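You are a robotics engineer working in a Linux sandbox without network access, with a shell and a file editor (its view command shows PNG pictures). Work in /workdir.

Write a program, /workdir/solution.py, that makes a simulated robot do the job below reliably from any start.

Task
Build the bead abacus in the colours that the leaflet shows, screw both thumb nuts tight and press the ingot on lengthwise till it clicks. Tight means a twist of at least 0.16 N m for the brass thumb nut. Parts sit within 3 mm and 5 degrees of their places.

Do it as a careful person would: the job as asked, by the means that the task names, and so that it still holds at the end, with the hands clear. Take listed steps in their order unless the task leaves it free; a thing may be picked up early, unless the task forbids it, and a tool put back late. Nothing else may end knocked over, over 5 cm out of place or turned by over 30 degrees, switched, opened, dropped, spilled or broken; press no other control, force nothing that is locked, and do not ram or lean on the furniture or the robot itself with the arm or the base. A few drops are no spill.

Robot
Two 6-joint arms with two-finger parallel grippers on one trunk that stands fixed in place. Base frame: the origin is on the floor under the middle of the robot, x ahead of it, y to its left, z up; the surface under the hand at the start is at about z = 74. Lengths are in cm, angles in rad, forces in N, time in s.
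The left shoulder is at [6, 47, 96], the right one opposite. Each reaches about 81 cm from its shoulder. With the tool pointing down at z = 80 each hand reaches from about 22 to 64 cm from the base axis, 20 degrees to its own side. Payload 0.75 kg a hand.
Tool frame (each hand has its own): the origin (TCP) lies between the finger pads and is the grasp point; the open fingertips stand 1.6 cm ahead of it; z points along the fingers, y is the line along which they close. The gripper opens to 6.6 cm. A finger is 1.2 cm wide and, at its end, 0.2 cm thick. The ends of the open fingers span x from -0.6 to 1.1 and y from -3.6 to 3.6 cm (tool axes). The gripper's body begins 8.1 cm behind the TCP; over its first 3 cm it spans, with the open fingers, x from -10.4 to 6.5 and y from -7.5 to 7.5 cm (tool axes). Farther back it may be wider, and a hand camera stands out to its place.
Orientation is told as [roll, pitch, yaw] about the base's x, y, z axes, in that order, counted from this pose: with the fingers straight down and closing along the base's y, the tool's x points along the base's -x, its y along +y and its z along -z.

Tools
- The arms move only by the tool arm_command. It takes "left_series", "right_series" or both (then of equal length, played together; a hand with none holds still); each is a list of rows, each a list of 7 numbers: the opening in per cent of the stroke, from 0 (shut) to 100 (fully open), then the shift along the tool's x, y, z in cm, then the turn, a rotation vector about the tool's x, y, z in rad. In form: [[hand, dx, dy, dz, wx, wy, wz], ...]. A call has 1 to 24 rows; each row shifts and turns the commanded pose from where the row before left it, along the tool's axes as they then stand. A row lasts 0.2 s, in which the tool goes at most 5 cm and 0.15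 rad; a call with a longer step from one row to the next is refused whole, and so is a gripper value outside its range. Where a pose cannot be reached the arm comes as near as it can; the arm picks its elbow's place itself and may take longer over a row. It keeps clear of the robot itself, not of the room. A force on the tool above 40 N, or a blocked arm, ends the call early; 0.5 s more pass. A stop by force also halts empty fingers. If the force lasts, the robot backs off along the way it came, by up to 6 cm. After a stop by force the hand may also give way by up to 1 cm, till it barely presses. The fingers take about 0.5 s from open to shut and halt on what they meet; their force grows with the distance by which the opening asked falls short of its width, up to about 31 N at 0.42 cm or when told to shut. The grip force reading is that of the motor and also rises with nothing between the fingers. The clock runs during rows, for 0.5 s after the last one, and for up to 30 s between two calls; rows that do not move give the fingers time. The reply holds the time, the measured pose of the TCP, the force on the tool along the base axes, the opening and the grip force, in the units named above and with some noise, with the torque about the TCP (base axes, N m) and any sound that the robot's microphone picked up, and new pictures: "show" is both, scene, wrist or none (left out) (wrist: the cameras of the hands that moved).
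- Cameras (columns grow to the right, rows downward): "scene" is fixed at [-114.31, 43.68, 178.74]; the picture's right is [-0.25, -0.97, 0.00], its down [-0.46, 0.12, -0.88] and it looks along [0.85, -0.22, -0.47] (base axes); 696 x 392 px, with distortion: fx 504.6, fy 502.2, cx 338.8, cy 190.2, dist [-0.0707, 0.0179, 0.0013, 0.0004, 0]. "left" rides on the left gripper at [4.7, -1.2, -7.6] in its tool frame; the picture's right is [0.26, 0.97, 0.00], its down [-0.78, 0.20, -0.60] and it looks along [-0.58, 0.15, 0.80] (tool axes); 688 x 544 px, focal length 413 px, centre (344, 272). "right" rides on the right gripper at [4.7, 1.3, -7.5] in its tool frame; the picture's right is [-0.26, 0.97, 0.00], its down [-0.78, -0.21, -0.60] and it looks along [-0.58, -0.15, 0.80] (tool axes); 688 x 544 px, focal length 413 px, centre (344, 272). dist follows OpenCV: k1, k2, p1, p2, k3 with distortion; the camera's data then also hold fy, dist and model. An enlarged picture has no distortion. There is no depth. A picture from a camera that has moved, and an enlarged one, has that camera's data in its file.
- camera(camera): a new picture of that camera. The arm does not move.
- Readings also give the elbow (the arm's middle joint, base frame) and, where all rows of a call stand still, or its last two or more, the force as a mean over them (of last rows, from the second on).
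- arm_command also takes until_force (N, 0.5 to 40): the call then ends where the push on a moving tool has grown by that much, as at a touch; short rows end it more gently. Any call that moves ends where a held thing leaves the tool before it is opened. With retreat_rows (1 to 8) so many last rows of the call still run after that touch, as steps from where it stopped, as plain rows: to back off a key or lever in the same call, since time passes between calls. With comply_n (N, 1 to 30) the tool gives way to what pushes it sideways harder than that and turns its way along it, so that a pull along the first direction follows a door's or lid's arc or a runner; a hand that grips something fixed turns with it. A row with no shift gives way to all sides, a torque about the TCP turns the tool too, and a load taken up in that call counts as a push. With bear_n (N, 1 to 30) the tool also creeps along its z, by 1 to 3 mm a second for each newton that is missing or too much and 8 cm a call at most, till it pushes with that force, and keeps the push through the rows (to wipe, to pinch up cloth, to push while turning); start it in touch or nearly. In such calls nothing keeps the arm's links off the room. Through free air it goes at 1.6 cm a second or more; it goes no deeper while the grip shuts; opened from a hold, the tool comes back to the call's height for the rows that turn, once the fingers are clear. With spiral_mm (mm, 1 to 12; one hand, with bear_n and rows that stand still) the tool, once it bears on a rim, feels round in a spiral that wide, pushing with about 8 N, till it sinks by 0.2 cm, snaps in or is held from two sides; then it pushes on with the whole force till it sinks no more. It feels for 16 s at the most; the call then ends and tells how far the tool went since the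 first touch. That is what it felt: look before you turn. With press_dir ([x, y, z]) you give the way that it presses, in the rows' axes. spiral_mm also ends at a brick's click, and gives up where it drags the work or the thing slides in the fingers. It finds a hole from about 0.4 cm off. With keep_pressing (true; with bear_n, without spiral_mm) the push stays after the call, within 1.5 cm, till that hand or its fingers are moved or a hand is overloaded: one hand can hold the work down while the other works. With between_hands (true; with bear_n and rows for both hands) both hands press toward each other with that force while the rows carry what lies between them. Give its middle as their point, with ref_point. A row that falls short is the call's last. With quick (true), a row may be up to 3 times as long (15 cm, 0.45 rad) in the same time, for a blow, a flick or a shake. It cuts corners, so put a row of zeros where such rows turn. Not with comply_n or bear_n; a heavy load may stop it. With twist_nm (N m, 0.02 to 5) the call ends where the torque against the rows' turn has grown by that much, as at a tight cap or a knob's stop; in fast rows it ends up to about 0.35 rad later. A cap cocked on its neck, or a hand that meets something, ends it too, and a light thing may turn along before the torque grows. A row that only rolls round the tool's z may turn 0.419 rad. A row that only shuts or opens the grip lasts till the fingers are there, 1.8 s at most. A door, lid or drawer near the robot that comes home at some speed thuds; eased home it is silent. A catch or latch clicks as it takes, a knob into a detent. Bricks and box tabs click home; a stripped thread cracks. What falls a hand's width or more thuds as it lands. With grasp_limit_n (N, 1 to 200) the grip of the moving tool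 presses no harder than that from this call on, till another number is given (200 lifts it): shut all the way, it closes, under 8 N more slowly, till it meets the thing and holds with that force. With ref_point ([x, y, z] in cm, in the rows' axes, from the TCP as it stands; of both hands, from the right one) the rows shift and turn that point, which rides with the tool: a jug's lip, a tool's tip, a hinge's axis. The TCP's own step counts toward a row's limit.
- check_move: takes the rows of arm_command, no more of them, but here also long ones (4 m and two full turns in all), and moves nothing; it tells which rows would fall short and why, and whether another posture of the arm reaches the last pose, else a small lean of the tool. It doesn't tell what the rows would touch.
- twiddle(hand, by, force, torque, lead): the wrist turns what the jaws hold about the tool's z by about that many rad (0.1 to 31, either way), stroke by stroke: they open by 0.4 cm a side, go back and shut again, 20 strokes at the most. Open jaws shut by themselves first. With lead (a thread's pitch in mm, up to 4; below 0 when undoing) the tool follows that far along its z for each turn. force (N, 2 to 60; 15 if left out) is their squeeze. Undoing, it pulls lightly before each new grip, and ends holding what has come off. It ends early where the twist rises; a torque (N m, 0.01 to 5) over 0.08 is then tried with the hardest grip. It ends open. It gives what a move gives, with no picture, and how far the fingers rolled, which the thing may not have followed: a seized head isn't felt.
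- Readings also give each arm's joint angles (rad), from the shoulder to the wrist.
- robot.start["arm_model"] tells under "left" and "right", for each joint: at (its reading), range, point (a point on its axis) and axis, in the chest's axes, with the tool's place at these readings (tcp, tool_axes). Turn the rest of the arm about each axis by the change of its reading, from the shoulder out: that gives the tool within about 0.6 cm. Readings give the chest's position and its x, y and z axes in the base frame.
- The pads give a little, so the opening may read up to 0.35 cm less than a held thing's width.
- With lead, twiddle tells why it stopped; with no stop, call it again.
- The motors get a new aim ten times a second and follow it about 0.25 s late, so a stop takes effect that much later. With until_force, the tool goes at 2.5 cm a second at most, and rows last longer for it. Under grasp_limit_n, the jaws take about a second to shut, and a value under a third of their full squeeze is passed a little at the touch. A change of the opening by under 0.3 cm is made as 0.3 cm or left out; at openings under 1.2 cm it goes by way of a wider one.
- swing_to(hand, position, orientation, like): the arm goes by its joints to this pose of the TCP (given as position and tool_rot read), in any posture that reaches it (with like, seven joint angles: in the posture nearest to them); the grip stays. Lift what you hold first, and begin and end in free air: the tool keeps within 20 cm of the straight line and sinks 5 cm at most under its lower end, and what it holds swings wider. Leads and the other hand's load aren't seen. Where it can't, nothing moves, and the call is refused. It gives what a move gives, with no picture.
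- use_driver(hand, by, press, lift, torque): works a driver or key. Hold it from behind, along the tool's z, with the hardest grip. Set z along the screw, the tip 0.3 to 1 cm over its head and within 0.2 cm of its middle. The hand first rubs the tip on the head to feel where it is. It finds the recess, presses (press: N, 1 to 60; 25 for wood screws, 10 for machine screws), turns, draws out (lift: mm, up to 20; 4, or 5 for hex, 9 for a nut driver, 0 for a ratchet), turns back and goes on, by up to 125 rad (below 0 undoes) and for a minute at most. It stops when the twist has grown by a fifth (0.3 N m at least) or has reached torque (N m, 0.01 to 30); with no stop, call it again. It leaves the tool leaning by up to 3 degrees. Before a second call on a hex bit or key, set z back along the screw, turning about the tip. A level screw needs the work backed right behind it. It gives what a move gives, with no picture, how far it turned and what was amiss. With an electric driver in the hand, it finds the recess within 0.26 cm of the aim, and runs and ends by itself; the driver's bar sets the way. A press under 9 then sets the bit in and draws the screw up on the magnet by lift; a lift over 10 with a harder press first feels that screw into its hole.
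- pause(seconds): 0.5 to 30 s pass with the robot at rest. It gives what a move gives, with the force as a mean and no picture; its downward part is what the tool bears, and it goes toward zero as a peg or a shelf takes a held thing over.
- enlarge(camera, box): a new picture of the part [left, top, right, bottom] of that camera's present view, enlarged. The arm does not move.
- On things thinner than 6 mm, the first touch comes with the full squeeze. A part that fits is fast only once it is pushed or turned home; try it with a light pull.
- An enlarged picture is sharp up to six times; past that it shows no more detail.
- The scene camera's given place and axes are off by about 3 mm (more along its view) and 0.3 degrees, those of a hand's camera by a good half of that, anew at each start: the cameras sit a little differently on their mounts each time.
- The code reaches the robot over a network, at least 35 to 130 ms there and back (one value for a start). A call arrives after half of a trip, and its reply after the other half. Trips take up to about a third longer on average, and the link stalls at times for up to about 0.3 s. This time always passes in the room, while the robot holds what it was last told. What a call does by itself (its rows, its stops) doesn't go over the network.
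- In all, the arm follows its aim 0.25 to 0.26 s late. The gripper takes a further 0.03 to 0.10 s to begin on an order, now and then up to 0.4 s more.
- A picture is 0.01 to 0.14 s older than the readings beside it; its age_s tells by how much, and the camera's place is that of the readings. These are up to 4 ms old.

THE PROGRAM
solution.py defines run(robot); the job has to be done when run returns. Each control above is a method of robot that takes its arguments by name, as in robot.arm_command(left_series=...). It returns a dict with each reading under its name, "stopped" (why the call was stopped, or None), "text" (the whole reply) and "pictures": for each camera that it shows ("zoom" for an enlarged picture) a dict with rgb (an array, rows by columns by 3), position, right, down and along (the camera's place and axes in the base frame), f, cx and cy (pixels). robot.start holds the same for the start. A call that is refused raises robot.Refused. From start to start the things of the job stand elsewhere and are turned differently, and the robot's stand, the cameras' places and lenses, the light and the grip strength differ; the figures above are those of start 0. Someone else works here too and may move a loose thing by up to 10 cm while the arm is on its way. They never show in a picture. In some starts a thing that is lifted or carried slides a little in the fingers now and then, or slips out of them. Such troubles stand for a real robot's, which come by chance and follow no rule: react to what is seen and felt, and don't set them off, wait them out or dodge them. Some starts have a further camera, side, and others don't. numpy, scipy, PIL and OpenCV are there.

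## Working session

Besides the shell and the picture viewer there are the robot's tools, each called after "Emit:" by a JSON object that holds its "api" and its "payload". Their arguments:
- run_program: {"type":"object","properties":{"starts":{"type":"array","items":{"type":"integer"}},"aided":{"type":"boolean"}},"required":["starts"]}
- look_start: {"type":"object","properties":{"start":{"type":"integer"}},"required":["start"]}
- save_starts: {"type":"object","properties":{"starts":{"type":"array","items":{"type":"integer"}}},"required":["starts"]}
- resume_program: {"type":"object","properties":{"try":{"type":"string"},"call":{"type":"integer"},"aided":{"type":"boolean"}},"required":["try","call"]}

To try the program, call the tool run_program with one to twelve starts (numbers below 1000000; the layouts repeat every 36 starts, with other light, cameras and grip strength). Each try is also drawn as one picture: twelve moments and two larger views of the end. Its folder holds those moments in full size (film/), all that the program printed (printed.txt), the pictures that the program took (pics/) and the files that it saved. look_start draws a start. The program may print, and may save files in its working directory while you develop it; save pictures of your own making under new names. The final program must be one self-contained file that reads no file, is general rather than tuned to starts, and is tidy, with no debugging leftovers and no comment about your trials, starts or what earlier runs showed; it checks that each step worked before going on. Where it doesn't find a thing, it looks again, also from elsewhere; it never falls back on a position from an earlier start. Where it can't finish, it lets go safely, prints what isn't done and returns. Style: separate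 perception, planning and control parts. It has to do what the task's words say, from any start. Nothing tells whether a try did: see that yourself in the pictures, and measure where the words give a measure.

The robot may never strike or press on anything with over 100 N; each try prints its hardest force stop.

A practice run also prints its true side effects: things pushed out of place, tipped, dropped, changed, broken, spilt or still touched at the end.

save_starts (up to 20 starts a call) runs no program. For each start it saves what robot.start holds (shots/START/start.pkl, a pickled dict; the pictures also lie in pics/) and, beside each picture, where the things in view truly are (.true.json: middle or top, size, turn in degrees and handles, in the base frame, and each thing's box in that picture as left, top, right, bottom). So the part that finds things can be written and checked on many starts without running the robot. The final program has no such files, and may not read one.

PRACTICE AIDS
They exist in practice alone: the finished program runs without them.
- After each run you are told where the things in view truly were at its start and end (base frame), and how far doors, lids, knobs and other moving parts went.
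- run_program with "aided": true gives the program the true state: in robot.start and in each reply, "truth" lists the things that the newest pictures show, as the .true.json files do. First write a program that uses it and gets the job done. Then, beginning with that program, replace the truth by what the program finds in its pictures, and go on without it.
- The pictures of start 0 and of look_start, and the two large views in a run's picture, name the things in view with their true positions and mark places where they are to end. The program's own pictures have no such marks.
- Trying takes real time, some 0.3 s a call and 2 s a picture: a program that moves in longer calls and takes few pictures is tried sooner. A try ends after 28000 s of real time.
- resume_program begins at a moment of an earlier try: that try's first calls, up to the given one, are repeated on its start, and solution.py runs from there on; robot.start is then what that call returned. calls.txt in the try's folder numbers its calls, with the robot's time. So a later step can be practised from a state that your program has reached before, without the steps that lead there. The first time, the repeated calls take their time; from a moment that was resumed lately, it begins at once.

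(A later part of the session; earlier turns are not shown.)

```bash
cd /workdir; cat src/g_planning.py
```

```text
# ---------------------------------------------------------------- planning: room to move


def hand_balls(sign, opening):
    """Balls (x, y, z, radius) that enclose a hand with a little to spare, in its tool frame."""
    balls = [(x, y, -9.3, 2.2) for x in (-1.9, 1.9) for y in np.linspace(-6.1, 6.1, 6)]
    balls += [(5.3, -1.3 * sign, -8.4, 2.2), (4.0, 0, -11.5, 2.6)]
    balls += [(x, 0, -12.6, 3.5) for x in (-9, -6, -3)] + [(0, 0, z, 4.2) for z in (-13.5, -17, -20)]
    for z in (1.3, 0.6, -0.3, -1.4, -2.8, -4.4, -6.2):
        half_width, half_thick = 0.7 + 0.28 * (1.6 - z), 0.12 + 0.17 * (1.6 - z)
        balls += [(i * (half_width - half_thick), j * (opening / 2 + half_thick), z, half_thick + 0.15)
                  for i in (-1, 0, 1) for j in (-1, 1)]
    return np.array(balls)


def part_balls(kind, held):
    """The same for a part with the pose `held` in the tool frame."""
    length, width, height = SIZE[kind]
    radius = min(width / 2, 1.5)
    centres = grid(*(np.linspace(radius - size / 2, size / 2 - radius, int(size / 2))
                     for size in (length, width)), [height / 2])
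    if kind == "foot":
        centres = np.vstack([centres, grid(RODS + POSTS, [0], [5, 8, 11, 14, 16.5])])
    return np.insert(apply(held, centres), 3, radius, axis=1)


def forearm_points(elbow, wrist):
    return wrist[..., None, :] + np.linspace(0.15, 0.75, 4)[:, None] * (elbow - wrist)[..., None, :]


def swept_rings(model, q):
    """The room, with some to spare, of an arm whose upright hand turns: (centre, reach, radius)."""
    elbow, wrist, tool = model.links(q)
    rings = {(z, round(np.hypot(x, y), 1), radius) for x, y, z, radius in hand_balls(1, 4.0)}
    return ([(tool[:3, 3] - z * UP, reach, radius + 1.5) for z, reach, radius in rings]
            + [(point, 0.0, 5.5) for point in forearm_points(elbow, wrist)])


class Room:
    """What an arm has to keep clear of: upright prisms, rings, the leaflet and strange things."""
    OWN_BODY = [(upright(0, 0, 0), (34.6, 130, 83.5), 0.0),
                (upright(6, 47, 0), (17, 17, 100), 8.5), (upright(6, -47, 0), (17, 17, 100), 8.5)]

    def __init__(self, scene, without=None, foot=None, girth=0.0, rings=()):
        """`foot` puts the foot elsewhere; a `girth` boxes in all that is to be built on it."""
        self.scene, self.rings = scene, rings
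        self.foot = foot = scene.foot.pose if foot is None else foot
        parts = [part for part in scene.parts if part is not without]
        self.prisms = list(self.OWN_BODY)
        if without is not scene.foot:
            parts += [Part("foot", foot)] + [Part(p.kind, foot @ p.pose) for p in scene.mounted]
            pins = [(x, 0.3, top) for x, top in PIN_TOP.items()]
            pins += [(x, *step) for x in POSTS for step in ((1.05, BEAM_SEAT), (0.62, RAIL_SEAT))]
            self.prisms += [(foot @ upright(x, 0, 0), (2 * radius, 2 * radius, top), radius)
                            for x, radius, top in pins]
        if girth:
            self.prisms.append((foot, (2 * POSTS[1] + girth + 1, girth, PIN_TOP[0]), 0.0))
        self.prisms += [(part.pose, SIZE[part.kind], corner_of(part.kind)) for part in parts]

    def clearance(self, model, q, balls, over_table=False):
        """The least gap, up to 3 cm, that the hand and forearm leave at each row of angles."""
        elbow, wrist, tool = model.links(q)
        points = np.concatenate([apply(tool, balls[:, :3]), forearm_points(elbow, wrist)], 1)
        radii = np.append(balls[:, 3], [4.0] * 4)
        gap = (apply(inv(self.scene.leaflet), points) @ LEAFLET.planes[:, :3].T
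               + LEAFLET.planes[:, 3]).max(-1) - 0.7
        height = points[..., 2] - self.scene.table
        cells = Plan.cell(points[..., :2])
        for top, distance in self.scene.to_clutter.items():
            gap = np.minimum(gap, np.hypot(distance[cells], np.maximum(height - top, 0)))
        if over_table:
            gap = np.minimum(gap, height)
        for centre, reach, radius in self.rings:
            aside = np.maximum(norm(points[..., :2] - centre[:2], axis=-1) - reach, 0)
            gap = np.minimum(gap, np.hypot(aside, points[..., 2] - centre[2]) - radius)
        for T, size, corner in self.prisms:
            above = points[..., 2] - T[2, 3] - size[2]
            near = above < radii + 3
            aside = outline_gap(points[near][:, :2], T, size, corner)
            gap[near] = np.minimum(gap[near], np.hypot(np.maximum(aside, 0), np.maximum(above[near], 0)))
        return np.minimum((gap - radii).min(1), 3.0)

    def strain(self, model, tools, balls, want=1.2):
        """A cost for each series of tool poses: endless if one is out of reach or collides.

        A series that begins where something has gone wrong before costs more.
        """
        q = model.inverse(tools)
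        cost = np.full(tools.shape[:-3], np.inf)
        usable = model.comfortable(q).all(-1)
        if usable.any():
            q = q[usable]
            gap = self.clearance(model, q.reshape(-1, 6), balls).reshape(q.shape[:2]).min(1)
            awkward = ((q[..., 3] / 0.8) ** 2 + (q[..., 5] / 2.6) ** 4
                       + 10 * np.maximum(0.95 - q[..., 2], 0) ** 2
                       + 5 * np.maximum(0.7 - q[..., 4], 0) ** 2).max(1)
            cost[usable] = np.where(gap > 0, awkward + 4 * np.maximum(1 - gap / want, 0) ** 2, np.inf)
        for miss in self.scene.misses:
            off = inv(miss) @ tools[..., 0, :, :]
            cost += 4 * ((norm(off[..., :3, 3], axis=-1) < 2) & (off[..., 0, 0] > 0.8))
        return cost

    def route(self, model, start, goal, balls):
        """The shortest clear way by a few via points, as joint angles; None if there is none."""
        def drawn_back(q, heights, pulls):
            T = model.forward(q)
            inward = np.append((model.shoulder - T[:3, 3])[:2], 0)
            shifts = [UP * (z - T[2, 3]) + inward / norm(inward) * pull
                      for z, pull in product(heights, pulls) if z > T[2, 3] + 1]
            found = model.inverse(shifted(T, np.reshape(shifts, (-1, 3))))
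            return [[via] for via in found if model.comfortable(via) and abs(via[5] - q[5]) < 1]

        def raised(q):
            """The shoulder alone lifts the hand, which leans it but is never out of reach."""
            return [[q - lift * np.eye(6)[1]] for lift in (0.15, 0.3, 0.45, 0.6)]

        def length(way):
            return sum(np.abs((b - a) * [50, 50, 35, 25, 25, 15]).max() + 4 for a, b in zip(way, way[1:]))

        def is_clear(a, b, spare):
            """Near its ends a way may be as narrow as these are; elsewhere it has room to spare."""
            key = a.tobytes() + b.tobytes()
            if key not in known:
                q = np.linspace(a, b, int(length([a, b]) / 1.5))
                known[key] = model.forward(q)[:, :3, 3], self.clearance(model, q, balls, True)
            places, gaps = known[key]
            allowed = [gap - 0.3 + spare * norm(places - end, axis=1) / 13 for gap, end in ends]
            return (gaps >= np.minimum(np.minimum(*allowed), spare)).all()

        both = np.array([start, goal])
        ends = list(zip(self.clearance(model, both, balls, True), model.forward(both)[:, :3, 3]))
        heights, known = self.scene.table + np.array([8, 14, 21, 25, 30]), {}
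        first, last = ([[]] + drawn_back(q, heights, (0, 5, 12)) for q in both)
        middle = [[]] + drawn_back((start + goal) / 2, heights[2:], (0, 10, 20))
        choices = (first, middle, last), (first + raised(start), middle, last + raised(goal))
        for spare, vias in product((2.0, 1.2, 0.6), choices):
            for way in sorted(([start, *a, *b, *c, goal] for a, b, c in product(*vias)), key=length):
                if all(is_clear(a, b, spare) for a, b in zip(way, way[1:])):
                    return way[1:]
        return None


# ---------------------------------------------------------------- planning: grasps and moves

TURNS = rad(np.arange(0, 360, 15))
LOOK_BACK = 6.0                 # how far the hand stands back from a part to look at it
LIFT = 4.0                      # how far a part is lifted straight up
GIRTH, SAFE_GIRTH = 3.0, 4.2    # the abacus's thickness, and that with room for a misplaced foot
STROKE = (-2.8, 2.6)            # the wrist's roll at the start and the end of a stroke on a nut


def steps_for(rows):
    """The building steps, each a list of slots: parts with their poses in the foot's frame."""
    heights = [FOOT_SIZE[2] + 1.6 * level for level in range(4)] + [BEAM_SEAT + SIZE["beam"][2]]
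    *lower, upper = ([Part(colour, upright(x, 0, z)) for colour, x in zip(row, RODS)]
                     for row, z in zip(rows, heights))
    return [*lower, [Part("beam", upright(0, 0, BEAM_SEAT))], upper,
            [Part("rail", upright(0, 0, RAIL_SEAT))],
            [Part("nut", upright(x, 0, RAIL_TOP)) for x in POSTS],
            [Part("ingot", upright(0, 0, RAIL_TOP))]]


def grip_width(kind):
    return 0.56 if kind == "foot" else SIZE[kind][1] - 0.1


def opening_for(kind):
    """How far the fingers open to go round a part."""
    return grip_width(kind) + (1.5 if kind in ROUND else 1.9)


def grasps(kind, tilts, offsets=(0,), skews=(0,)):
    """Ways to hold a part: its poses in the tool frame as it lies and once gripped, and costs."""
    height, tips = {"nut": (0.9, 0.45), "ingot": (1.5, 0.75), "foot": (15.6, 14.5)}.get(kind, (0.9, 0.3))
    tilt, offset, skew = grid(rad(tilts), offsets, rad(skews)).T
    along = (tips + 1.6 * np.cos(tilt) + 0.6 * np.abs(np.sin(tilt)) - height) / np.cos(tilt)
    lying, gripped = (inv(pose(np.outer(offset, [1, 0, 0]) + UP * height - along[:, None] * R[..., 2], R))
                      for R in (tool_axes(skew, tilt), tool_axes(skew * (kind not in BARS), tilt)))
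    liked = rad(15) if kind in COLOURS else 0.0
    askew = (skew != 0) & (kind != "foot")
    return lying, gripped, ((tilt - liked) / 0.5) ** 2 + (offset / 4) ** 2 + 5.0 * askew


def holds(kind, for_fitting):
    """The grasps for a job. Just to move a part, the hand may lean more and grip it off its middle."""
    if for_fitting:
        return grasps(kind, (-15, 0, 10, 20, 30) if kind in COLOURS else (0, 10) if kind == "rail" else (0,))
    return grasps(kind, (-35, -25, -15, 0, 10, 20, 28, 35, 42, 50),
                  (-7.5, -4, 0, 4, 7.5) if kind in BARS else (0,),
                  (0,) if kind in ROUND else range(0, 180, 15) if kind == "foot" else (-18, 0, 18))


def tool_poses(kind, T, held):
    """The tool's poses with a part at T: by hold, and by the turns that leave the part alike."""
    turns = TURNS if kind in ROUND else np.array([0, np.pi])
    return T @ pose(R=about(2, turns)) @ inv(held)[:, None]


def backed_off(tool, distance):
    return shifted(tool, -distance * tool[..., :3, 2])


def tip_of(slot):
    """The height in the foot of the first pin that a part meets on the way to this slot."""
    return PIN_TOP[slot.pose[0, 3]]


def release_height(slot):
    """The height in the foot at which a part's underside is when it is left to itself."""
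    return tip_of(slot) - 1.4 if slot.kind in COLOURS else slot.pose[2, 3] + 0.2


def over_pin(slot, foot, height, tool, held):
    """The tool pose, turned like `tool`, that has the held part at this height on the slot's pin."""
    yaw = yaw_of(inv(foot) @ tool @ held)
    yaw -= 0.0 if slot.kind in ROUND else wrap(yaw, np.pi)
    return foot @ upright(slot.pose[0, 3], 0, height, yaw) @ inv(held)


def cheapest(tools, cost):
    """For each hold the best turn: its tool pose and its cost."""
    best = cost.argmin(1)
    return tools[np.arange(len(best)), best], cost.min(1)


def picks(arm, part, held, room):
    """For each hold the tool pose in which to pick a part up or set it down, and its cost."""
    tools = tool_poses(part.kind, part.pose, held)
    way = [backed_off(tools, d) for d in (0, 1.5, 3.5, LOOK_BACK)] + [shifted(tools, LIFT * UP)]
    balls = hand_balls(arm.sign, opening_for(part.kind))
    return cheapest(tools, room.strain(arm.model, np.stack(way, -3), balls))


def fittings(arm, slot, held, room):
    """For each hold the tool pose with the part's underside at its pin's tip, and its cost.

    For a nut the camera should see the abacus from the side, and the wrist have room to turn.
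    """
    tools = tool_poses(slot.kind, room.foot @ upright(slot.pose[0, 3], 0, tip_of(slot)), held)
    way = [shifted(tools, UP * dz) for dz in (0, 3.5, release_height(slot) - tip_of(slot))]
    balls = hand_balls(arm.sign, grip_width(slot.kind) + 0.8)
    cost = room.strain(arm.model, np.stack(way, -3), balls, want=0.7)
    if slot.kind == "nut":
        rolled = np.nan_to_num(arm.model.inverse(tools)[..., 5] * arm.model.signs[5])
        cost += 8 * (tools[..., :3, 0] @ room.foot[:3, 0]) ** 2 + 10 * np.maximum(rolled - 0.8, 0) ** 2
    return cheapest(tools, cost)


def steadying(arm, room):
    """The tool pose in which to hold the rail's end, clear of the other hand's rings, and its cost."""
    held = grasps("rail", (-40, -33, -26, -19, 19, 26, 33, 40), (-8.5, 8.5))[0]
    tools, cost = picks(arm, Part("rail", room.foot @ upright(0, 0, RAIL_SEAT)), held, room)
    return tools[cost.argmin()], cost.min()


@dataclass
class Task:
    """Pick a part with this tool pose, then fit it in `slot`, or let go at `drop` to have it at `goal`."""
    cost: float
    arm: object
    part: Part
    tool: np.ndarray
    slot: Part = None
    drop: np.ndarray = None
    goal: np.ndarray = None


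def cheapest_task(tasks):
    return min((task for task in tasks if task.cost < np.inf), key=lambda task: task.cost, default=None)


class Planner:
    """Decides which arm takes which part next, and where it puts it."""

    def __init__(self, arms, scene, slots):
        self.arms, self.scene = arms, scene
        self.slots = [slot for slot in slots if slot not in scene.mounted]

    def fittings(self, arm, slot, foot):
        """An arm's tool poses and costs for a slot; for a nut, the other has to steady the abacus."""
        held, _, cost = holds(slot.kind, for_fitting=True)
        tools, end = fittings(arm, slot, held, Room(self.scene, foot=foot))
        if slot.kind == "nut" and end[0] < np.inf:
            rings = swept_rings(arm.model, arm.model.inverse(shifted(tools[0], -0.5 * UP)))
            end += steadying(arm.partner, Room(self.scene, foot=foot, rings=rings))[1]
        return tools, cost + end

    def plan_fitting(self, slots, parts, foot, busy=None, girth=0.0):
        """The easiest way to put one of the parts straight into one of the slots."""
        tasks = []
        for arm, kind in product(self.arms, dict.fromkeys(part.kind for part in parts)):
            held = holds(kind, for_fitting=True)[0]
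            ends = [(slot, self.fittings(arm, slot, foot)[1]) for slot in slots if slot.kind == kind]
            for part in (part for part in parts if ends and part.kind == kind):
                tools, start = picks(arm, part, held, Room(self.scene, part, foot, girth))
                for slot, end in ends:
                    total = start + end + 2.0 * (arm is not busy)
                    tasks.append(Task(total.min(), arm, part, tools[total.argmin()], slot))
        return cheapest_task(tasks)

    def plan_regrip(self, slot, seen):
        """How to grip a part that stands on its pin with the pose `seen`, but isn't fastened."""
        part, tasks = Part(slot.kind, self.scene.foot.pose @ seen), []
        for arm in self.arms:
            (tool,), (cost,) = self.fittings(arm, slot, self.scene.foot.pose)
            tasks.append(Task(cost, arm, part, shifted(tool, UP * (seen[2, 3] - tip_of(slot))), slot))
        return cheapest_task(tasks)

    def plan_carry(self, part, goals, is_useful=lambda goal: True):
        """A way to carry a part to one of the first goals that are any use."""
        lying, gripped, cost = holds(part.kind, for_fitting=False)
        room = Room(self.scene, without=part)
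        starts = {arm: picks(arm, part, lying, Room(self.scene) if part.kind == "foot" else room)
                  for arm in self.arms}
        tasks = []
        for goal in goals:
            for arm, (tools, start) in starts.items():
                usable = np.flatnonzero(start < np.inf)
                if len(usable) and norm(goal[:2, 3] - arm.model.shoulder[:2]) < 74:
                    drops, end = picks(arm, Part(part.kind, goal), gripped[usable], room)
                    total = (cost + start)[usable] + end
                    best = total.argmin()
                    if total[best] < np.inf and is_useful(goal):
                        tasks.append(Task(total[best], arm, part, tools[usable[best]],
                                          drop=drops[best], goal=goal))
            if len(tasks) >= 8:
                break
        return cheapest_task(tasks)

    def fitters(self, slot, foot):
        """The arms that can fill a slot with the foot at this pose, each with its cost per hold."""
        costs = {arm: self.fittings(arm, slot, foot)[1] for arm in self.arms}
        return {arm: cost for arm, cost in costs.items() if cost.min() < np.inf}

    def spots(self, part, arms, foot, away_from=()):
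        """Free poses on the table within easy reach of one of the arms, nearest first."""
        scene = self.scene
        yaws = [0.0] if part.kind in ROUND else TURNS[:12:2]
        x, y, yaw = grid(np.arange(24, 56, 2.0), np.arange(-50, 51, 2.0), yaws).T
        poses = pose(np.stack([x, y, np.full_like(x, scene.table)], 1), about(2, yaw))
        points = apply(poses, np.insert(Part(part.kind, np.eye(4)).outline, 2, 0, axis=1))
        xy = points[..., :2]
        reach = np.min([norm(poses[:, :2, 3] - arm.model.shoulder[:2], axis=1) for arm in arms], 0)
        gaps = [other.gap(xy) - 2.0 for other in scene.parts if other is not part]
        gaps += [other.gap(xy) - 6.0 for other in away_from]
        if part is not scene.foot:
            gaps += [Part("foot", T).gap(xy) - 4.0 for T in (foot, scene.foot.pose)]
        gaps += [distance[Plan.cell(xy)] - 3.0 for distance in (scene.to_edge, *scene.to_clutter.values())]
        gaps += [-apply(inv(scene.leaflet), points)[..., 1] - 5.0]
        way = norm(poses[:, :2, 3] - part.xy, axis=1)
        free = (np.min(gaps, (0, 2)) > 0) & (reach > 27) & (reach < 57) & (way > 2)
        return poses[free][(way + 0.8 * np.abs(reach - 42))[free].argsort()][:300]

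    def plan_nearer(self, part, slots, foot, away_from=()):
        """A carry after which the part can go straight into one of the slots."""
        ends = {}
        for slot in (slot for slot in slots if slot.kind == part.kind):
            for arm, cost in self.fitters(slot, foot).items():
                ends[arm] = np.minimum(cost, ends.get(arm, np.inf))
        if not ends:
            return None
        held, room = holds(part.kind, for_fitting=True)[0], Room(self.scene, part, foot, SAFE_GIRTH + 0.6)

        def is_useful(goal):
            return any((picks(arm, Part(part.kind, goal), held, room)[1] + cost).min() < cost.min() + 4
                       for arm, cost in ends.items())

        return self.plan_carry(part, self.spots(part, ends, foot, away_from), is_useful)

    def plan_supply(self, slots, busy):
        """Fit a part if one lies right; else bring one to where it does, or make room round one."""
        foot, parts = self.scene.foot.pose, self.scene.parts
        wanted = [part for part in parts if any(part.kind == slot.kind for slot in slots)]
        task = self.plan_fitting(slots, wanted, foot, busy)
        for part in wanted:
            task = task or self.plan_nearer(part, slots, foot)
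        for part, other in product(wanted, parts):
            if other is not part and other.gap(part.outline).min() < 4:
                task = task or self.plan_nearer(other, self.slots, foot, away_from=[part])
        return task

    def serves(self, site):
        """Whether with the foot there either arm can fill each slot, and one at least those on top."""
        kinds = {(slot.kind not in COLOURS and slot.kind, slot.pose[0, 3]): slot for slot in self.slots}
        return all(len(self.fitters(slot, site)) > (slot.kind not in FASTENED) for slot in kinds.values())

    def in_the_way(self, site):
        """The parts that lie on a site, or so near that the foot would box them in."""
        gaps = {part: Part("foot", site).gap(part.outline).min() for part in self.scene.parts}
        margin, girth = (-np.inf, GIRTH) if site is self.scene.foot.pose else (1.5, SAFE_GIRTH)
        return [part for part in sorted(gaps, key=gaps.get) if gaps[part] < margin
                or gaps[part] < 10 and not self.plan_fitting(self.slots, [part], site, girth=girth)]

    def sites(self):
        """Poses for the foot between the arms, first those where little has to be cleared away."""
        scene = self.scene

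        def cost(site):
            foot = Part("foot", site)
            crowd = sum(np.clip(1.3 - foot.gap(part.outline).min() / 5, 0, 1) for part in scene.parts)
            return crowd + ((site[0, 3] - 29) / 3) ** 2 + (site[1, 3] / 2.5) ** 2

        def is_free(site):
            cells = Plan.cell(Part("foot", site).outline)
            return min(scene.to_edge[cells].min() - 2, scene.to_clutter[3.0][cells].min() - 1) > 0

        sites = [upright(x, y, scene.table, yaw)
                 for x, y, yaw in grid(np.arange(27, 39), [-2, 0, 2], rad([80, 90, 100]))]
        return filter(self.serves, [scene.foot.pose, *sorted(filter(is_free, sites), key=cost)])

    def plan_siting(self):
        """The next carry on the way to having the foot at a good site; None if there is none to do."""
        foot, stuck = self.scene.foot, []
        for site in islice(self.sites(), 10):
            blocking = self.in_the_way(site)
            if not blocking and site is foot.pose:
                return None
            tasks = ((self.plan_nearer(part, self.slots, site) for part in blocking) if blocking
                     else [self.plan_carry(foot, [site])])
            if task := next(filter(None, tasks), None):
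                return task
            stuck = stuck or [Part("foot", site), *blocking]
        return self.plan_carry(foot, self.spots(foot, self.arms, foot.pose, stuck))

    def next_task(self, step, busy):
        """What to do next for the slots of this step; None if nothing can be done."""
        slots = [slot for slot in step if slot in self.slots]
        if self.scene.mounted:
            return self.plan_supply(slots, busy) or self.plan_siting()
        return self.plan_siting() or self.plan_supply(slots, busy)


# ---------------------------------------------------------------- planning: where to look from

ROUND_OF_VIEWS = [(29, 16, 106, -8, -19, 6), (33, 38, 108, 19, -25, 34), (55, 30, 113, 106, -40, 15),
                  (51, 45, 104, -75, -25, 25), (37, 39, 111, -105, -27, 1), (24, 36, 108, -72, -22, 0)]
PARKED = (30, 45, 104, -30, 0, 0)


def station(arm, x, y, z, heading, tilt, roll):
    """A tool pose of the left arm, given in cm and degrees, or its mirror image for the right."""
    return pose([x, arm.sign * y, z], tool_axes(*rad([arm.sign * heading, tilt, arm.sign * roll])))


def round_of_views(arm, count):
    """Poses that show the table on this arm's side; each further round looks from elsewhere."""
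    change = [(0, 0, 0, 0, 0, 0), (1, -5, 1, 12, 4, -15), (-1, 3, 1, -12, 2, 20)][count % 3]
    tools = np.array([station(arm, *np.add(place, change)) for place in ROUND_OF_VIEWS])
    return tools[arm.model.comfortable(arm.model.inverse(tools))]


def shown(arm, tools, marks, in_hand):
    """For each tool pose, which marks are in the picture and not behind the shapes in the hand."""
    local = apply(inv(tools), marks).reshape(-1, 3)
    lens = Camera(arm.first_picture, arm.mount)
    visible = lens.inside(lens.project(local), 15) & ~lens.hidden(local, in_hand, margin=0.3)
    return visible.reshape(len(tools), -1)


def plan_look(arms, scene, marks, facings, distances, bodies, tried):
    """An arm and its pose to see marks from about one of the directions, past the given bodies.

    It keeps away from the camera places that have been `tried`.
    """
    R = tool_axes(*grid(TURNS, rad(np.arange(-30, 61, 15)), rad([-45, 0, 45])).T)
    options = []
    for (rank, arm), distance in product(enumerate(arms), distances):
        sight = [-1.5, 0, 12] - arm.mount[:3, 3]
        sight = R @ sight / norm(sight)
        eyes = marks.mean(0) - distance * sight
        tools = pose(eyes - R @ arm.mount[:3, 3], R)
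        visible = shown(arm, tools, marks, [(finger_shape(FULL_OPENING), np.eye(4))])
        cost = (Room(scene).strain(arm.model, tools[:, None], hand_balls(arm.sign, FULL_OPENING), want=3)
                + (np.arccos((-sight @ np.transpose(facings)).max(1) * 0.999) / 0.5) ** 2 + 1.5 * rank
                + sum(6 * np.exp(-(norm(eyes - eye, axis=1) / 12) ** 2) for eye in tried)
                + np.where(tools[:, 2, 3] < scene.table + 12, np.inf, 0))
        for k in (cost - 10 * visible.mean(1)).argsort()[:20]:
            clear = ~Camera(arm.first_picture, tools[k] @ arm.mount).hidden(marks, bodies)
            options.append((cost[k] - 10 * (visible[k] & clear).mean(), arm, tools[k]))
    cost, arm, tool = min(options, key=lambda option: option[0])
    return (arm, tool) if cost < np.inf else None


def plan_sighting(arm, scene, slot, tool, held, tried):
    """A pose above the pins, turned like `tool`, in which they show past the held part."""
    shifts = grid([-4, -2, 0, 2], [-5, -3.5, -2, 0, 2, 3.5, 5], [2.0, 3.5, 5.0, 7.0])
    level = about(2, yaw_of(tool))
    tools = shifted(tool, shifts @ level.T + UP * (max(PIN_TOP.values()) - tip_of(slot)))
    marks = np.array([[x, 0, top - depth] for depth in (0, 2, 6) for x, top in PIN_TOP.items()])
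    worth = np.repeat([2.0, 0.7, 0.7], len(PIN_TOP)) * (1 + 2 * (marks[:, 0] == slot.pose[0, 3]))
    marks = apply(scene.foot.pose, marks)
    in_hand = [(finger_shape(grip_width(slot.kind)), np.eye(4)), (SHAPES[slot.kind], held)]
    cost = (Room(scene).strain(arm.model, tools[:, None], hand_balls(arm.sign, grip_width(slot.kind)))
            + 0.5 * norm(shifts, axis=1) - shown(arm, tools, marks, in_hand) @ worth
            + sum(4 * np.exp(-(norm(tools[:, :3, 3] - T[:3, 3], axis=1) / 2) ** 2) for T in tried))
    return tools[cost.argmin()] if cost.min() < np.inf else None
```

```bash
cd /workdir; cat src/h_arm.py src/f_seen_close.py
```

```text
# ---------------------------------------------------------------- control: one arm


class Setback(Exception):
    """A step did not go as it should; it may be tried again after a fresh look."""


class Lost(Setback):
    """A part has slipped out of the fingers."""


class Resisted(Setback):
    """A turn has ended at the twist that was asked for."""


class Arm:
    """Drives one arm by its joints, allowing for their offsets, sag and friction."""
    PLAY = np.array([0.0055, 0.0113, 0.0072, 0.003, 0.001, 0.0055])     # half the friction band
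    LEARNING = np.array([0.4, 0.6, 0.4, 0.3, 0.3, 0.3])
    STIFFNESS = np.array([130.0, 260.0, 230.0, 60.0, 80.0, 15.0])       # N m per rad
    SAG = 1e-4 * np.array([[0, 6.7, 0, 0, 0, 0], [0, 2.7, 3.2, 0, 0, 0], [0, 1.3, 1.7, 0, 3.0, 0]])
    ROW_SHIFT, ROW_TURN = 4.4, 0.135

    def __init__(self, robot, side):
        self.robot, self.side, self.partner = robot, side, None
        self.sign = 1 if side == "left" else -1
        self.model = Kinematics(robot.start, side)
        self.reply = robot.start
        self.offsets = np.zeros(6)          # true joint angles minus their readings
        self.bias = np.zeros(6)             # how far they trail beyond sag and friction
        self.command = self._command_for(self.q)
        self.opening = FULL_OPENING
        self.first_picture = robot.start["pictures"][side]
        self.told_mount = inv(self.told_pose) @ camera_frame(self.first_picture)
        self.mount = self.told_mount        # the camera in the tool frame
        self.sounds = ""

    # readings

    @property
    def told_pose(self):
        R = Rotation.from_euler("xyz", self.reply[self.side + "_tool_rot"]).as_matrix()
        return pose(self.reply[self.side + "_position"], R @ DOWN)

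    @property
    def reading(self):
        listed = np.array(self.reply[self.side + "_joint angles"])[Kinematics.JOINTS]
        return self._joints_at(self.told_pose, listed)

    def _joints_at(self, T, about_these):
        exact = self.model.inverse(T)
        return exact if np.all(np.abs(exact - about_these) < 0.05) else about_these

    @property
    def q(self):
        return self.reading + self.offsets

    @property
    def pose(self):
        return self.model.forward(self.q)

    @property
    def width(self):
        return self.reply[self.side + "_gripper_width"]

    @property
    def push(self):
        """How hard the tool is pushed upward."""
        return self.reply.get(self.side + "_mean force", self.reply[self.side + "_wrist_force"])[2]

    def snapshot(self):
        """A picture from this hand with the joint readings that belong to it."""
        picture = self.robot.camera(camera=self.side)["pictures"][self.side]
        return picture, self._joints_at(camera_frame(picture) @ inv(self.told_mount), self.reading)

    def view_of(self, picture, readings):
        tool = self.model.forward(readings + self.offsets)
        return View(picture, tool @ self.mount, [(finger_shape(self.width), tool)])

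    def view(self):
        return self.view_of(*self.snapshot())

    # commands

    def _call(self, name, **arguments):
        try:
            self.reply = getattr(self.robot, name)(**arguments)
        except self.robot.Refused as refusal:
            raise Setback(f"a move of the {self.side} arm was refused: {refusal}") from None
        self.sounds += "".join(line for line in self.reply["text"].splitlines()
                               if line.startswith("heard"))
        stop = self.reply["stopped"]
        if stop:
            self.command = self._command_for(self.q)
            if "left the tool" in stop:
                raise Lost(f"a part slipped out of the {self.side} hand")
            raise (Resisted if "torque grew" in stop else Setback)(f"the {self.side} arm was {stop}")

    def _send(self, steps, **options):
        """Plays rows of [shift, turn]."""
        percent = float(np.clip(100 * self.opening / FULL_OPENING, 0, 100))
        rows = [[percent, *map(float, step)] for step in steps]
        for first in range(0, len(rows), 24):
            self._call("arm_command", **{self.side + "_series": rows[first:first + 24]}, **options)

    def _rows(self, commands):
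        """The shifts and turns that lead from each of these joint commands to the next."""
        T = self.model.forward(commands)
        step = inv(T[:-1]) @ T[1:]
        return np.hstack([step[:, :3, 3], rotation_vector(step[:, :3, :3])])

    def _steps(self, start, end, speed):
        """Rows that take the commanded joints evenly from start to end, easing in and out."""
        def between(shares):
            return self._rows(start + np.outer(shares, end - start))

        probe = between(np.linspace(0, 1, 17))
        rows = 16 / speed * max(norm(probe[:, :3], axis=1).max() / self.ROW_SHIFT,
                                norm(probe[:, 3:], axis=1).max() / self.ROW_TURN)
        sizes = [1.0] if rows < 0.4 else [0.5, *[1.0] * int(np.ceil(max(rows - 1.3, 0))), 0.55, 0.25]
        return list(between(np.append(0, np.cumsum(sizes)) / np.sum(sizes)))

    def _drive(self, commands, speed, rest=1):
        steps = []
        for command in commands:
            steps += self._steps(self.command, command, speed)
            self.command = command
        self._send(steps + [np.zeros(6)] * rest)

    def _command_for(self, q, way=0):
        """The command that brings the joints to q when they come from the given directions."""
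        elbow, wrist, tool = self.model.links(q)
        outward = about(2, q[0] * self.model.signs[0])[:, 0]
        levers = np.diff([self.model.shoulder, elbow, wrist, tool[:3, 3]], axis=0) @ outward
        return q - self.offsets - levers @ self.SAG + self.bias + self.PLAY * way

    def follow(self, path, speed=1.0, free=True):
        """Goes through joint angles in turn. In free air it learns how far the arm trails."""
        previous, command, commands = self.q, self.command, []
        for q in path:
            way = np.sign(q - previous) * (np.abs(q - previous) > 0.0015)
            command = np.where(way != 0, self._command_for(q, way), command)
            commands.append(command)
            before, previous = previous, q
        self._drive(commands, speed)
        if free:
            moved = (self.q - before) * way > 0.001
            self.bias = self.bias + np.where(moved, self.LEARNING * np.clip(q - self.q, -0.015, 0.015),
                                             0.002 * way)

    def joints_for(self, tool):
        q = self.model.inverse(tool)
        if not np.all((q - self.offsets > self.model.low) & (q - self.offsets < self.model.high)):
            raise Setback(f"a pose is out of the {self.side} arm's reach")
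        return q

    def move(self, tool, speed=0.5, free=True):
        """A short, nearly straight move."""
        self.follow([self.joints_for(tool)], speed, free)

    def swing(self, tool):
        """A move by the robot's own planner, which also puts the command beyond doubt."""
        command = self._command_for(self.joints_for(tool))
        T = self.model.forward(command)
        self._call("swing_to", hand=self.side, position=T[:3, 3].tolist(),
                   orientation=Rotation.from_matrix(T[:3, :3] @ DOWN).as_euler("xyz").tolist(),
                   like=np.insert(command, 2, 0.0).tolist())
        self.command = command

    def aim(self, goal, point, tolerance, sinking=False):
        """Sets a point of the tool over its place in the goal pose, and the tool's yaw as well.

        Only the wrist moves, whose joints stick least. With `sinking` it allows for the
        sideways drift of `sink`. Returns how far off the point stays.
        """
        for tries_left in range(8, -1, -1):
            J = self.model.jacobian(self.q, point)
            miss = apply(goal, point) - apply(self.pose, point)
            miss = miss[:2] - sinking * J[:2, 1] / J[2, 1] * miss[2]
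            turn = rotation_vector(goal[:3, :3] @ self.pose[:3, :3].T)[2]
            off = np.hypot(norm(miss), tolerance[0] / tolerance[1] * turn)
            if off < tolerance[0] or not tries_left:
                return off
            step = np.clip(np.linalg.solve(J[[0, 1, 5], 3:], [*miss, turn]), -0.1, 0.1)
            self.follow([self.q + np.append([0, 0, 0], step)])

    def sink(self, depth, point=(0, 0, 0)):
        """Lowers a point of the tool by the shoulder alone, so that no other joint can stray.

        Returns by how much it fell short.
        """
        step, goal = -depth / self.model.jacobian(self.q, point)[2, 1], self.pose[2, 3] - depth
        self.follow([self.q + step * np.eye(6)[1]], speed=0.15, free=False)
        return self.pose[2, 3] - goal

    def press(self, force, over):
        """Presses down by `force` more, and steers the TCP back over the given place."""
        J = self.model.jacobian(self.q)
        steer = np.linalg.solve(J, [*(over - self.pose[:2, 3]), 0, 0, 0, 0])
        self._drive([self.command - force * J[2] / 100 / self.STIFFNESS + 0.7 * steer], 0.15, rest=2)

    def relax(self):
        """Stops pushing and twisting: the command goes to where the arm is."""
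        resting = self._command_for(self.q)
        strained = np.abs(self.command - resting) > self.PLAY + 0.006
        if strained.any():
            self._drive([np.where(strained, resting, self.command)], 0.3, rest=0)

    def roll(self, angle, per_row):
        """Turns the tool about its z axis."""
        rows = int(abs(angle) / per_row) + 1
        self.command = self.command + np.eye(6)[5] * self.model.signs * angle
        self._send([[0, 0, 0, 0, 0, angle / rows]] * rows + [np.zeros(6)])

    def twist_up(self, torque, point):
        """Half a turn about a point of the tool, or less. Returns whether the twist rose to `torque`."""
        change = np.outer(np.arange(24) * self.ROW_TURN, np.eye(6)[5] * self.model.signs)
        stray = (self.model.forward(self.q + change) - self.pose)[:, :2] @ np.append(point, 1)
        change[:, 3:5] = -stray @ inv(self.model.jacobian(self.q, point)[:2, 3:5]).T
        rows, self.command = self._rows(self.command + change), self.command + change[-1]
        try:
            self._send([*rows, np.zeros(6)], twist_nm=torque)
        except Resisted:
            return True
        return False

    @property
    def rolled(self):
        """How far the wrist is turned about the tool's z axis from the middle of its range."""
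        return self.reading[5] * self.model.signs[5]

    def grip(self, opening):
        self.opening = opening
        self._send([np.zeros(6)] * 2)
# ---------------------------------------------------------------- perception: close up

NEARLY_UPRIGHT = np.array([0.4, 0.4, 0.15, 0.005, 0.005, 0.03])     # likely error of the foot's pose


def search_pose(view, shape, expected, freedom, shifts, spread=8, **options):
    """Fits a shape from one start after another, till one fit is convincing."""
    best = Fit(expected)
    for shift in sorted(shifts, key=norm):
        fit = fit_pose(view, shape, shifted(expected, shift), freedom, spread=spread, **options)
        best = max(best, fit, key=lambda fit: fit.support * (fit.count >= 25))
        if best.support > 0.75:
            break
    return best


def looks_like(view, kind, T):
    """Whether a body whose outline fits has the right colour, rather than a rival's of its shape."""
    rivals = COLOURS if kind in COLOURS else (kind,)
    return material([view], (SHAPES[kind], T), (*rivals, "table")) == kind


def locate_part(view, scene, part):
    """A loose part's exact pose; None if it no longer lies where it did."""
    around = [(scene.shape_of(other), other.pose) for other in [scene.foot, *scene.parts]
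              if other is not part and other.gap(part.xy) < 12]
    turn = {"ingot": 0.2, "beam": 0.05, "rail": 0.05}.get(part.kind, 0.0)
    shape = SHAPES[part.kind]
    fit = search_pose(view, shape, part.pose, np.array([0.5, 0.5, 0.06, 0, 0, turn]),
                      grid([-0.6, 0, 0.6], [-0.6, 0, 0.6], [0]), blockers=around)
    any_depth = fit_pose(view, shape, fit.pose, np.array([0.3, 0.3, 0.3, 0, 0, 0]), blockers=around, spread=3)
    fits = max(fit.support, any_depth.support - 0.1) > 0.42
    return fit.pose if fits and looks_like(view, part.kind, fit.pose) else None


def locate_foot(view, scene, expected, held=(), reach=2):
    """The foot's pose, as this view has it; None if it isn't within some mm times `reach`."""
    steps = 0.7 * np.arange(-reach, reach + 1)
    shifts = grid(steps, steps, [-0.45, 0, 0.45] if reach else [0])
    fit = search_pose(view, scene.shape_of(scene.foot), expected, NEARLY_UPRIGHT,
                      shifts[norm(shifts, axis=1) <= 0.81 * reach], blockers=held)
    return fit.pose if fit.support > 0.55 and fit.count > 50 else None


def locate_held(view, tool, part):
    """The pose in the tool frame of a part between the fingers; None if it isn't there."""
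    skew = 0.15 if part.kind == "ingot" else 0.02
    shifts = grid([-0.6, 0, 0.6], [0], [-0.5, 0, 0.5]) @ tool[:3, :3].T
    fit = search_pose(view, SHAPES[part.kind], tool @ part.pose,
                      np.array([0.3, 0.1, 0.2, 0.015, 0.05, skew]), shifts, axes=tool[:3, :3])
    return inv(tool) @ fit.pose if fit.support > 0.5 else None


def locate_nut(view, expected):
    """The pose of a nut on its stud, between the open fingers; None if it isn't there."""
    fit = search_pose(view, SHAPES["nut"], expected, np.array([0.4, 0.4, 0.25, 0, 0, 0]),
                      grid([-0.35, 0, 0.35], [-0.35, 0, 0.35], [0]))
    return fit.pose if fit.support > 0.5 else None


def stayed_put(before, after, shape, T, held):
    """Whether most edges of a body are in the second view just where they were in the first."""
    T = fit_pose(before, shape, T, NEARLY_UPRIGHT, blockers=[held], spread=8).pose
    points, normals = visible_edges(before, shape, T, [held])
    first, contrast = find_edges(before, before.project(points), normals, 1.5)
    second, _ = find_edges(after, after.project(points), normals, 5)
    clear = (np.abs(first) < 1.5) & (contrast > 0.05) & ~after.hidden(points, after.blockers)
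    return np.sum(np.abs(second - first)[clear] < 1.5) > 0.6 * clear.sum()


def locate_mounted(view, scene, foot, slot):
    """The pose in the foot of a slot's part, if one of the right kind is on that pin.

    Nuts and the ingot are also looked for above their seats, where they stand till fastened.
    """
    heights = (0, 0.3, 0.6) if slot.kind in FASTENED else (0,)
    turn = 0.3 * (slot.kind == "ingot")
    fit = search_pose(view, SHAPES[slot.kind], foot @ slot.pose, np.array([0.1, 0.1, 0.15, 0, 0, turn]),
                      np.outer(heights, UP), spread=5,
                      blockers=[(scene.shape_of(scene.foot, but=[slot]), foot)])
    return inv(foot) @ fit.pose if fit.support > 0.5 and looks_like(view, slot.kind, fit.pose) else None


def is_seated(slot, seen):
    """Whether a part with this pose in the foot is within 3 mm and 5 degrees of its place."""
    off = inv(slot.pose) @ seen
    return norm(off[:3, 3]) < 0.3 and abs(yaw_of(off)) < rad(5)
```

View /workdir/runs/027_start7004/film.png

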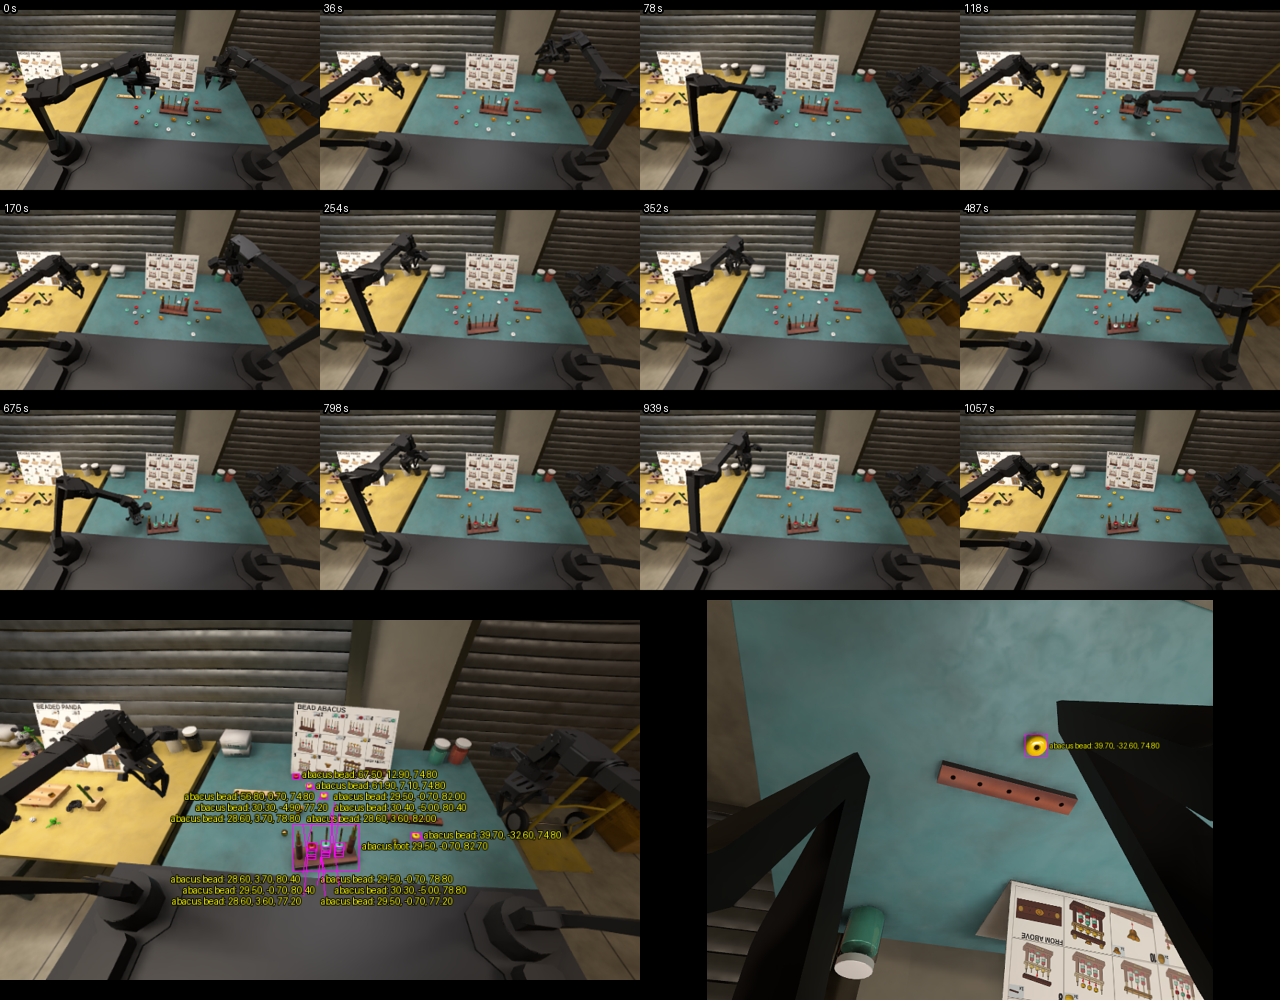

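```bash
cd /workdir; d=runs/027_start7004; ls $d/pics | grep png | sort -n | tail -105 | tr '\n' ' '; echo; sed -n '440,631p' $d/calls.txt | awk '{printf "%s:%s:%s ", $1,$2,substr($4,1,3)}'; echo; cat $d/pics/$(ls $d/pics | grep json | sort -n | tail -1)
```

```text
311_right.png 317_right.png 321_right.png 325_right.png 328_right.png 338_right.png 347_left.png 351_left.png 354_left.png 357_left.png 361_left.png 366_left.png 369_left.png 373_left.png 376_left.png 379_left.png 384_left.png 389_left.png 394_left.png 397_left.png 400_left.png 402_left.png 409_right.png 414_right.png 417_right.png 420_right.png 430_right.png 436_right.png 439_right.png 444_right.png 447_right.png 450_right.png 454_right.png 460_left.png 465_left.png 468_left.png 471_left.png 473_left.png 480_left.png 493_left.png 495_left.png 497_left.png 500_left.png 502_left.png 504_left.png 507_right.png 509_right.png 511_right.png 515_right.png 517_right.png 519_right.png 522_left.png 535_left.png 537_left.png 539_left.png 543_left.png 545_left.png 547_left.png 550_right.png 552_right.png 554_right.png 557_right.png 559_right.png 561_right.png 564_left.png 578_left.png 580_left.png 582_left.png 585_left.png 587_left.png 589_left.png 592_right.png 594_right.png 597_right.png 600_right.png 602_right.png 604_right.png 607_left.png 617_left.png 619_left.png 621_left.png 625_left.png 627_left.png 629_left.png 632_right.png 634_right.png 636_right.png 639_right.png 641_right.png 643_right.png 648_left.png 650_left.png 652_left.png 656_left.png 658_left.png 660_left.png 663_right.png 665_right.png 667_right.png 670_right.png 672_right.png 674_right.png 677_left.png 680_left.png 684_left.png 
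440:713.5:arm 441:714.3:swi 442:715.1:swi 443:718.1:arm 444:718.2:cam 445:720.6:arm 446:720.7:cam 447:724.6:arm 448:724.7:cam 449:730.1:arm 450:731.9:arm 451:732.0:cam 452:734.0:arm 453:734.0:cam 454:736.2:arm 455:736.3:cam 456:738.3:arm 457:741.3:arm 458:741.4:cam 459:743.8:arm 460:743.8:cam 461:747.8:arm 462:747.9:cam 463:753.3:arm 464:755.1:arm 465:755.1:cam 466:757.1:arm 467:757.2:cam 468:759.4:arm 469:759.5:cam 470:761.5:arm 471:767.6:arm 472:767.7:cam 473:769.4:arm 474:771.0:arm 475:771.9:arm 476:772.9:arm 477:773.9:arm 478:775.1:arm 479:776.3:arm 480:778.3:arm 481:782.0:arm 482:782.9:swi 483:783.6:swi 484:786.2:arm 485:786.3:cam 486:788.7:arm 487:788.8:cam 488:792.8:arm 489:792.8:cam 490:798.4:arm 491:800.5:arm 492:800.6:cam 493:802.6:arm 494:802.6:cam 495:804.9:arm 496:804.9:cam 497:808.3:arm 498:810.9:arm 499:811.0:cam 500:813.4:arm 501:813.4:cam 502:817.6:arm 503:817.7:cam 504:823.1:arm 505:825.1:arm 506:825.2:cam 507:827.1:arm 508:827.2:cam 509:829.4:arm 510:829.5:cam 511:832.7:arm 512:838.9:arm 513:839.0:cam 514:840.6:arm 515:842.2:arm 516:843.2:arm 517:844.2:arm 518:845.2:arm 519:846.4:arm 520:848.0:arm 521:850.0:arm 522:853.7:arm 523:854.5:swi 524:855.3:swi 525:858.1:arm 526:858.2:cam 527:860.6:arm 528:860.7:cam 529:864.6:arm 530:864.7:cam 531:870.1:arm 532:871.9:arm 533:872.0:cam 534:874.2:arm 535:874.2:cam 536:876.4:arm 537:876.5:cam 538:879.1:arm 539:881.9:arm 540:882.0:cam 541:884.4:arm 542:884.4:cam 543:888.4:arm 544:888.5:cam 545:893.9:arm 546:895.7:arm 547:895.8:cam 548:898.0:arm 549:898.0:cam 550:900.2:arm 551:900.3:cam 552:902.8:arm 553:910.2:arm 554:910.3:cam 555:912.0:arm 556:913.6:arm 557:914.8:arm 558:916.4:arm 559:918.4:arm 560:922.6:arm 561:923.4:swi 562:924.2:swi 563:927.1:arm 564:927.2:cam 565:929.6:arm 566:929.7:cam 567:933.7:arm 568:933.8:cam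 569:939.2:arm 570:940.9:arm 571:941.0:cam 572:943.0:arm 573:943.1:cam 574:945.3:arm 575:945.4:cam 576:947.4:arm 577:950.3:arm 578:950.4:cam 579:952.8:arm 580:952.9:cam 581:956.9:arm 582:957.0:cam 583:962.3:arm 584:964.1:arm 585:964.2:cam 586:966.2:arm 587:966.3:cam 588:968.5:arm 589:968.5:cam 590:970.5:arm 591:974.3:swi 592:975.1:swi 593:977.8:arm 594:977.9:cam 595:980.3:arm 596:980.4:cam 597:984.4:arm 598:984.4:cam 599:989.8:arm 600:991.8:arm 601:991.9:cam 602:993.9:arm 603:994.0:cam 604:996.2:arm 605:996.2:cam 606:999.6:arm 607:1002.2:arm 608:1002.3:cam 609:1004.7:arm 610:1004.8:cam 611:1008.8:arm 612:1008.8:cam 613:1014.2:arm 614:1016.4:arm 615:1016.5:cam 616:1018.5:arm 617:1018.5:cam 618:1020.8:arm 619:1020.8:cam 620:1024.0:arm 621:1033.5:arm 622:1033.6:cam 623:1039.2:arm 624:1040.8:arm 625:1040.9:cam 626:1046.5:arm 627:1048.7:arm 628:1048.8:cam 629:1050.1:arm 630:1052.1:arm 631:1057.1:arm 
{"position": [5.78, -6.9, 95.73], "right": [-0.1826, 0.9634, -0.1962], "down": [0.1323, 0.2218, 0.9661], "along": [0.9742, 0.1505, -0.168], "f": 413.4, "cx": 344.0, "cy": 272.0, "age_s": 0.107}
```

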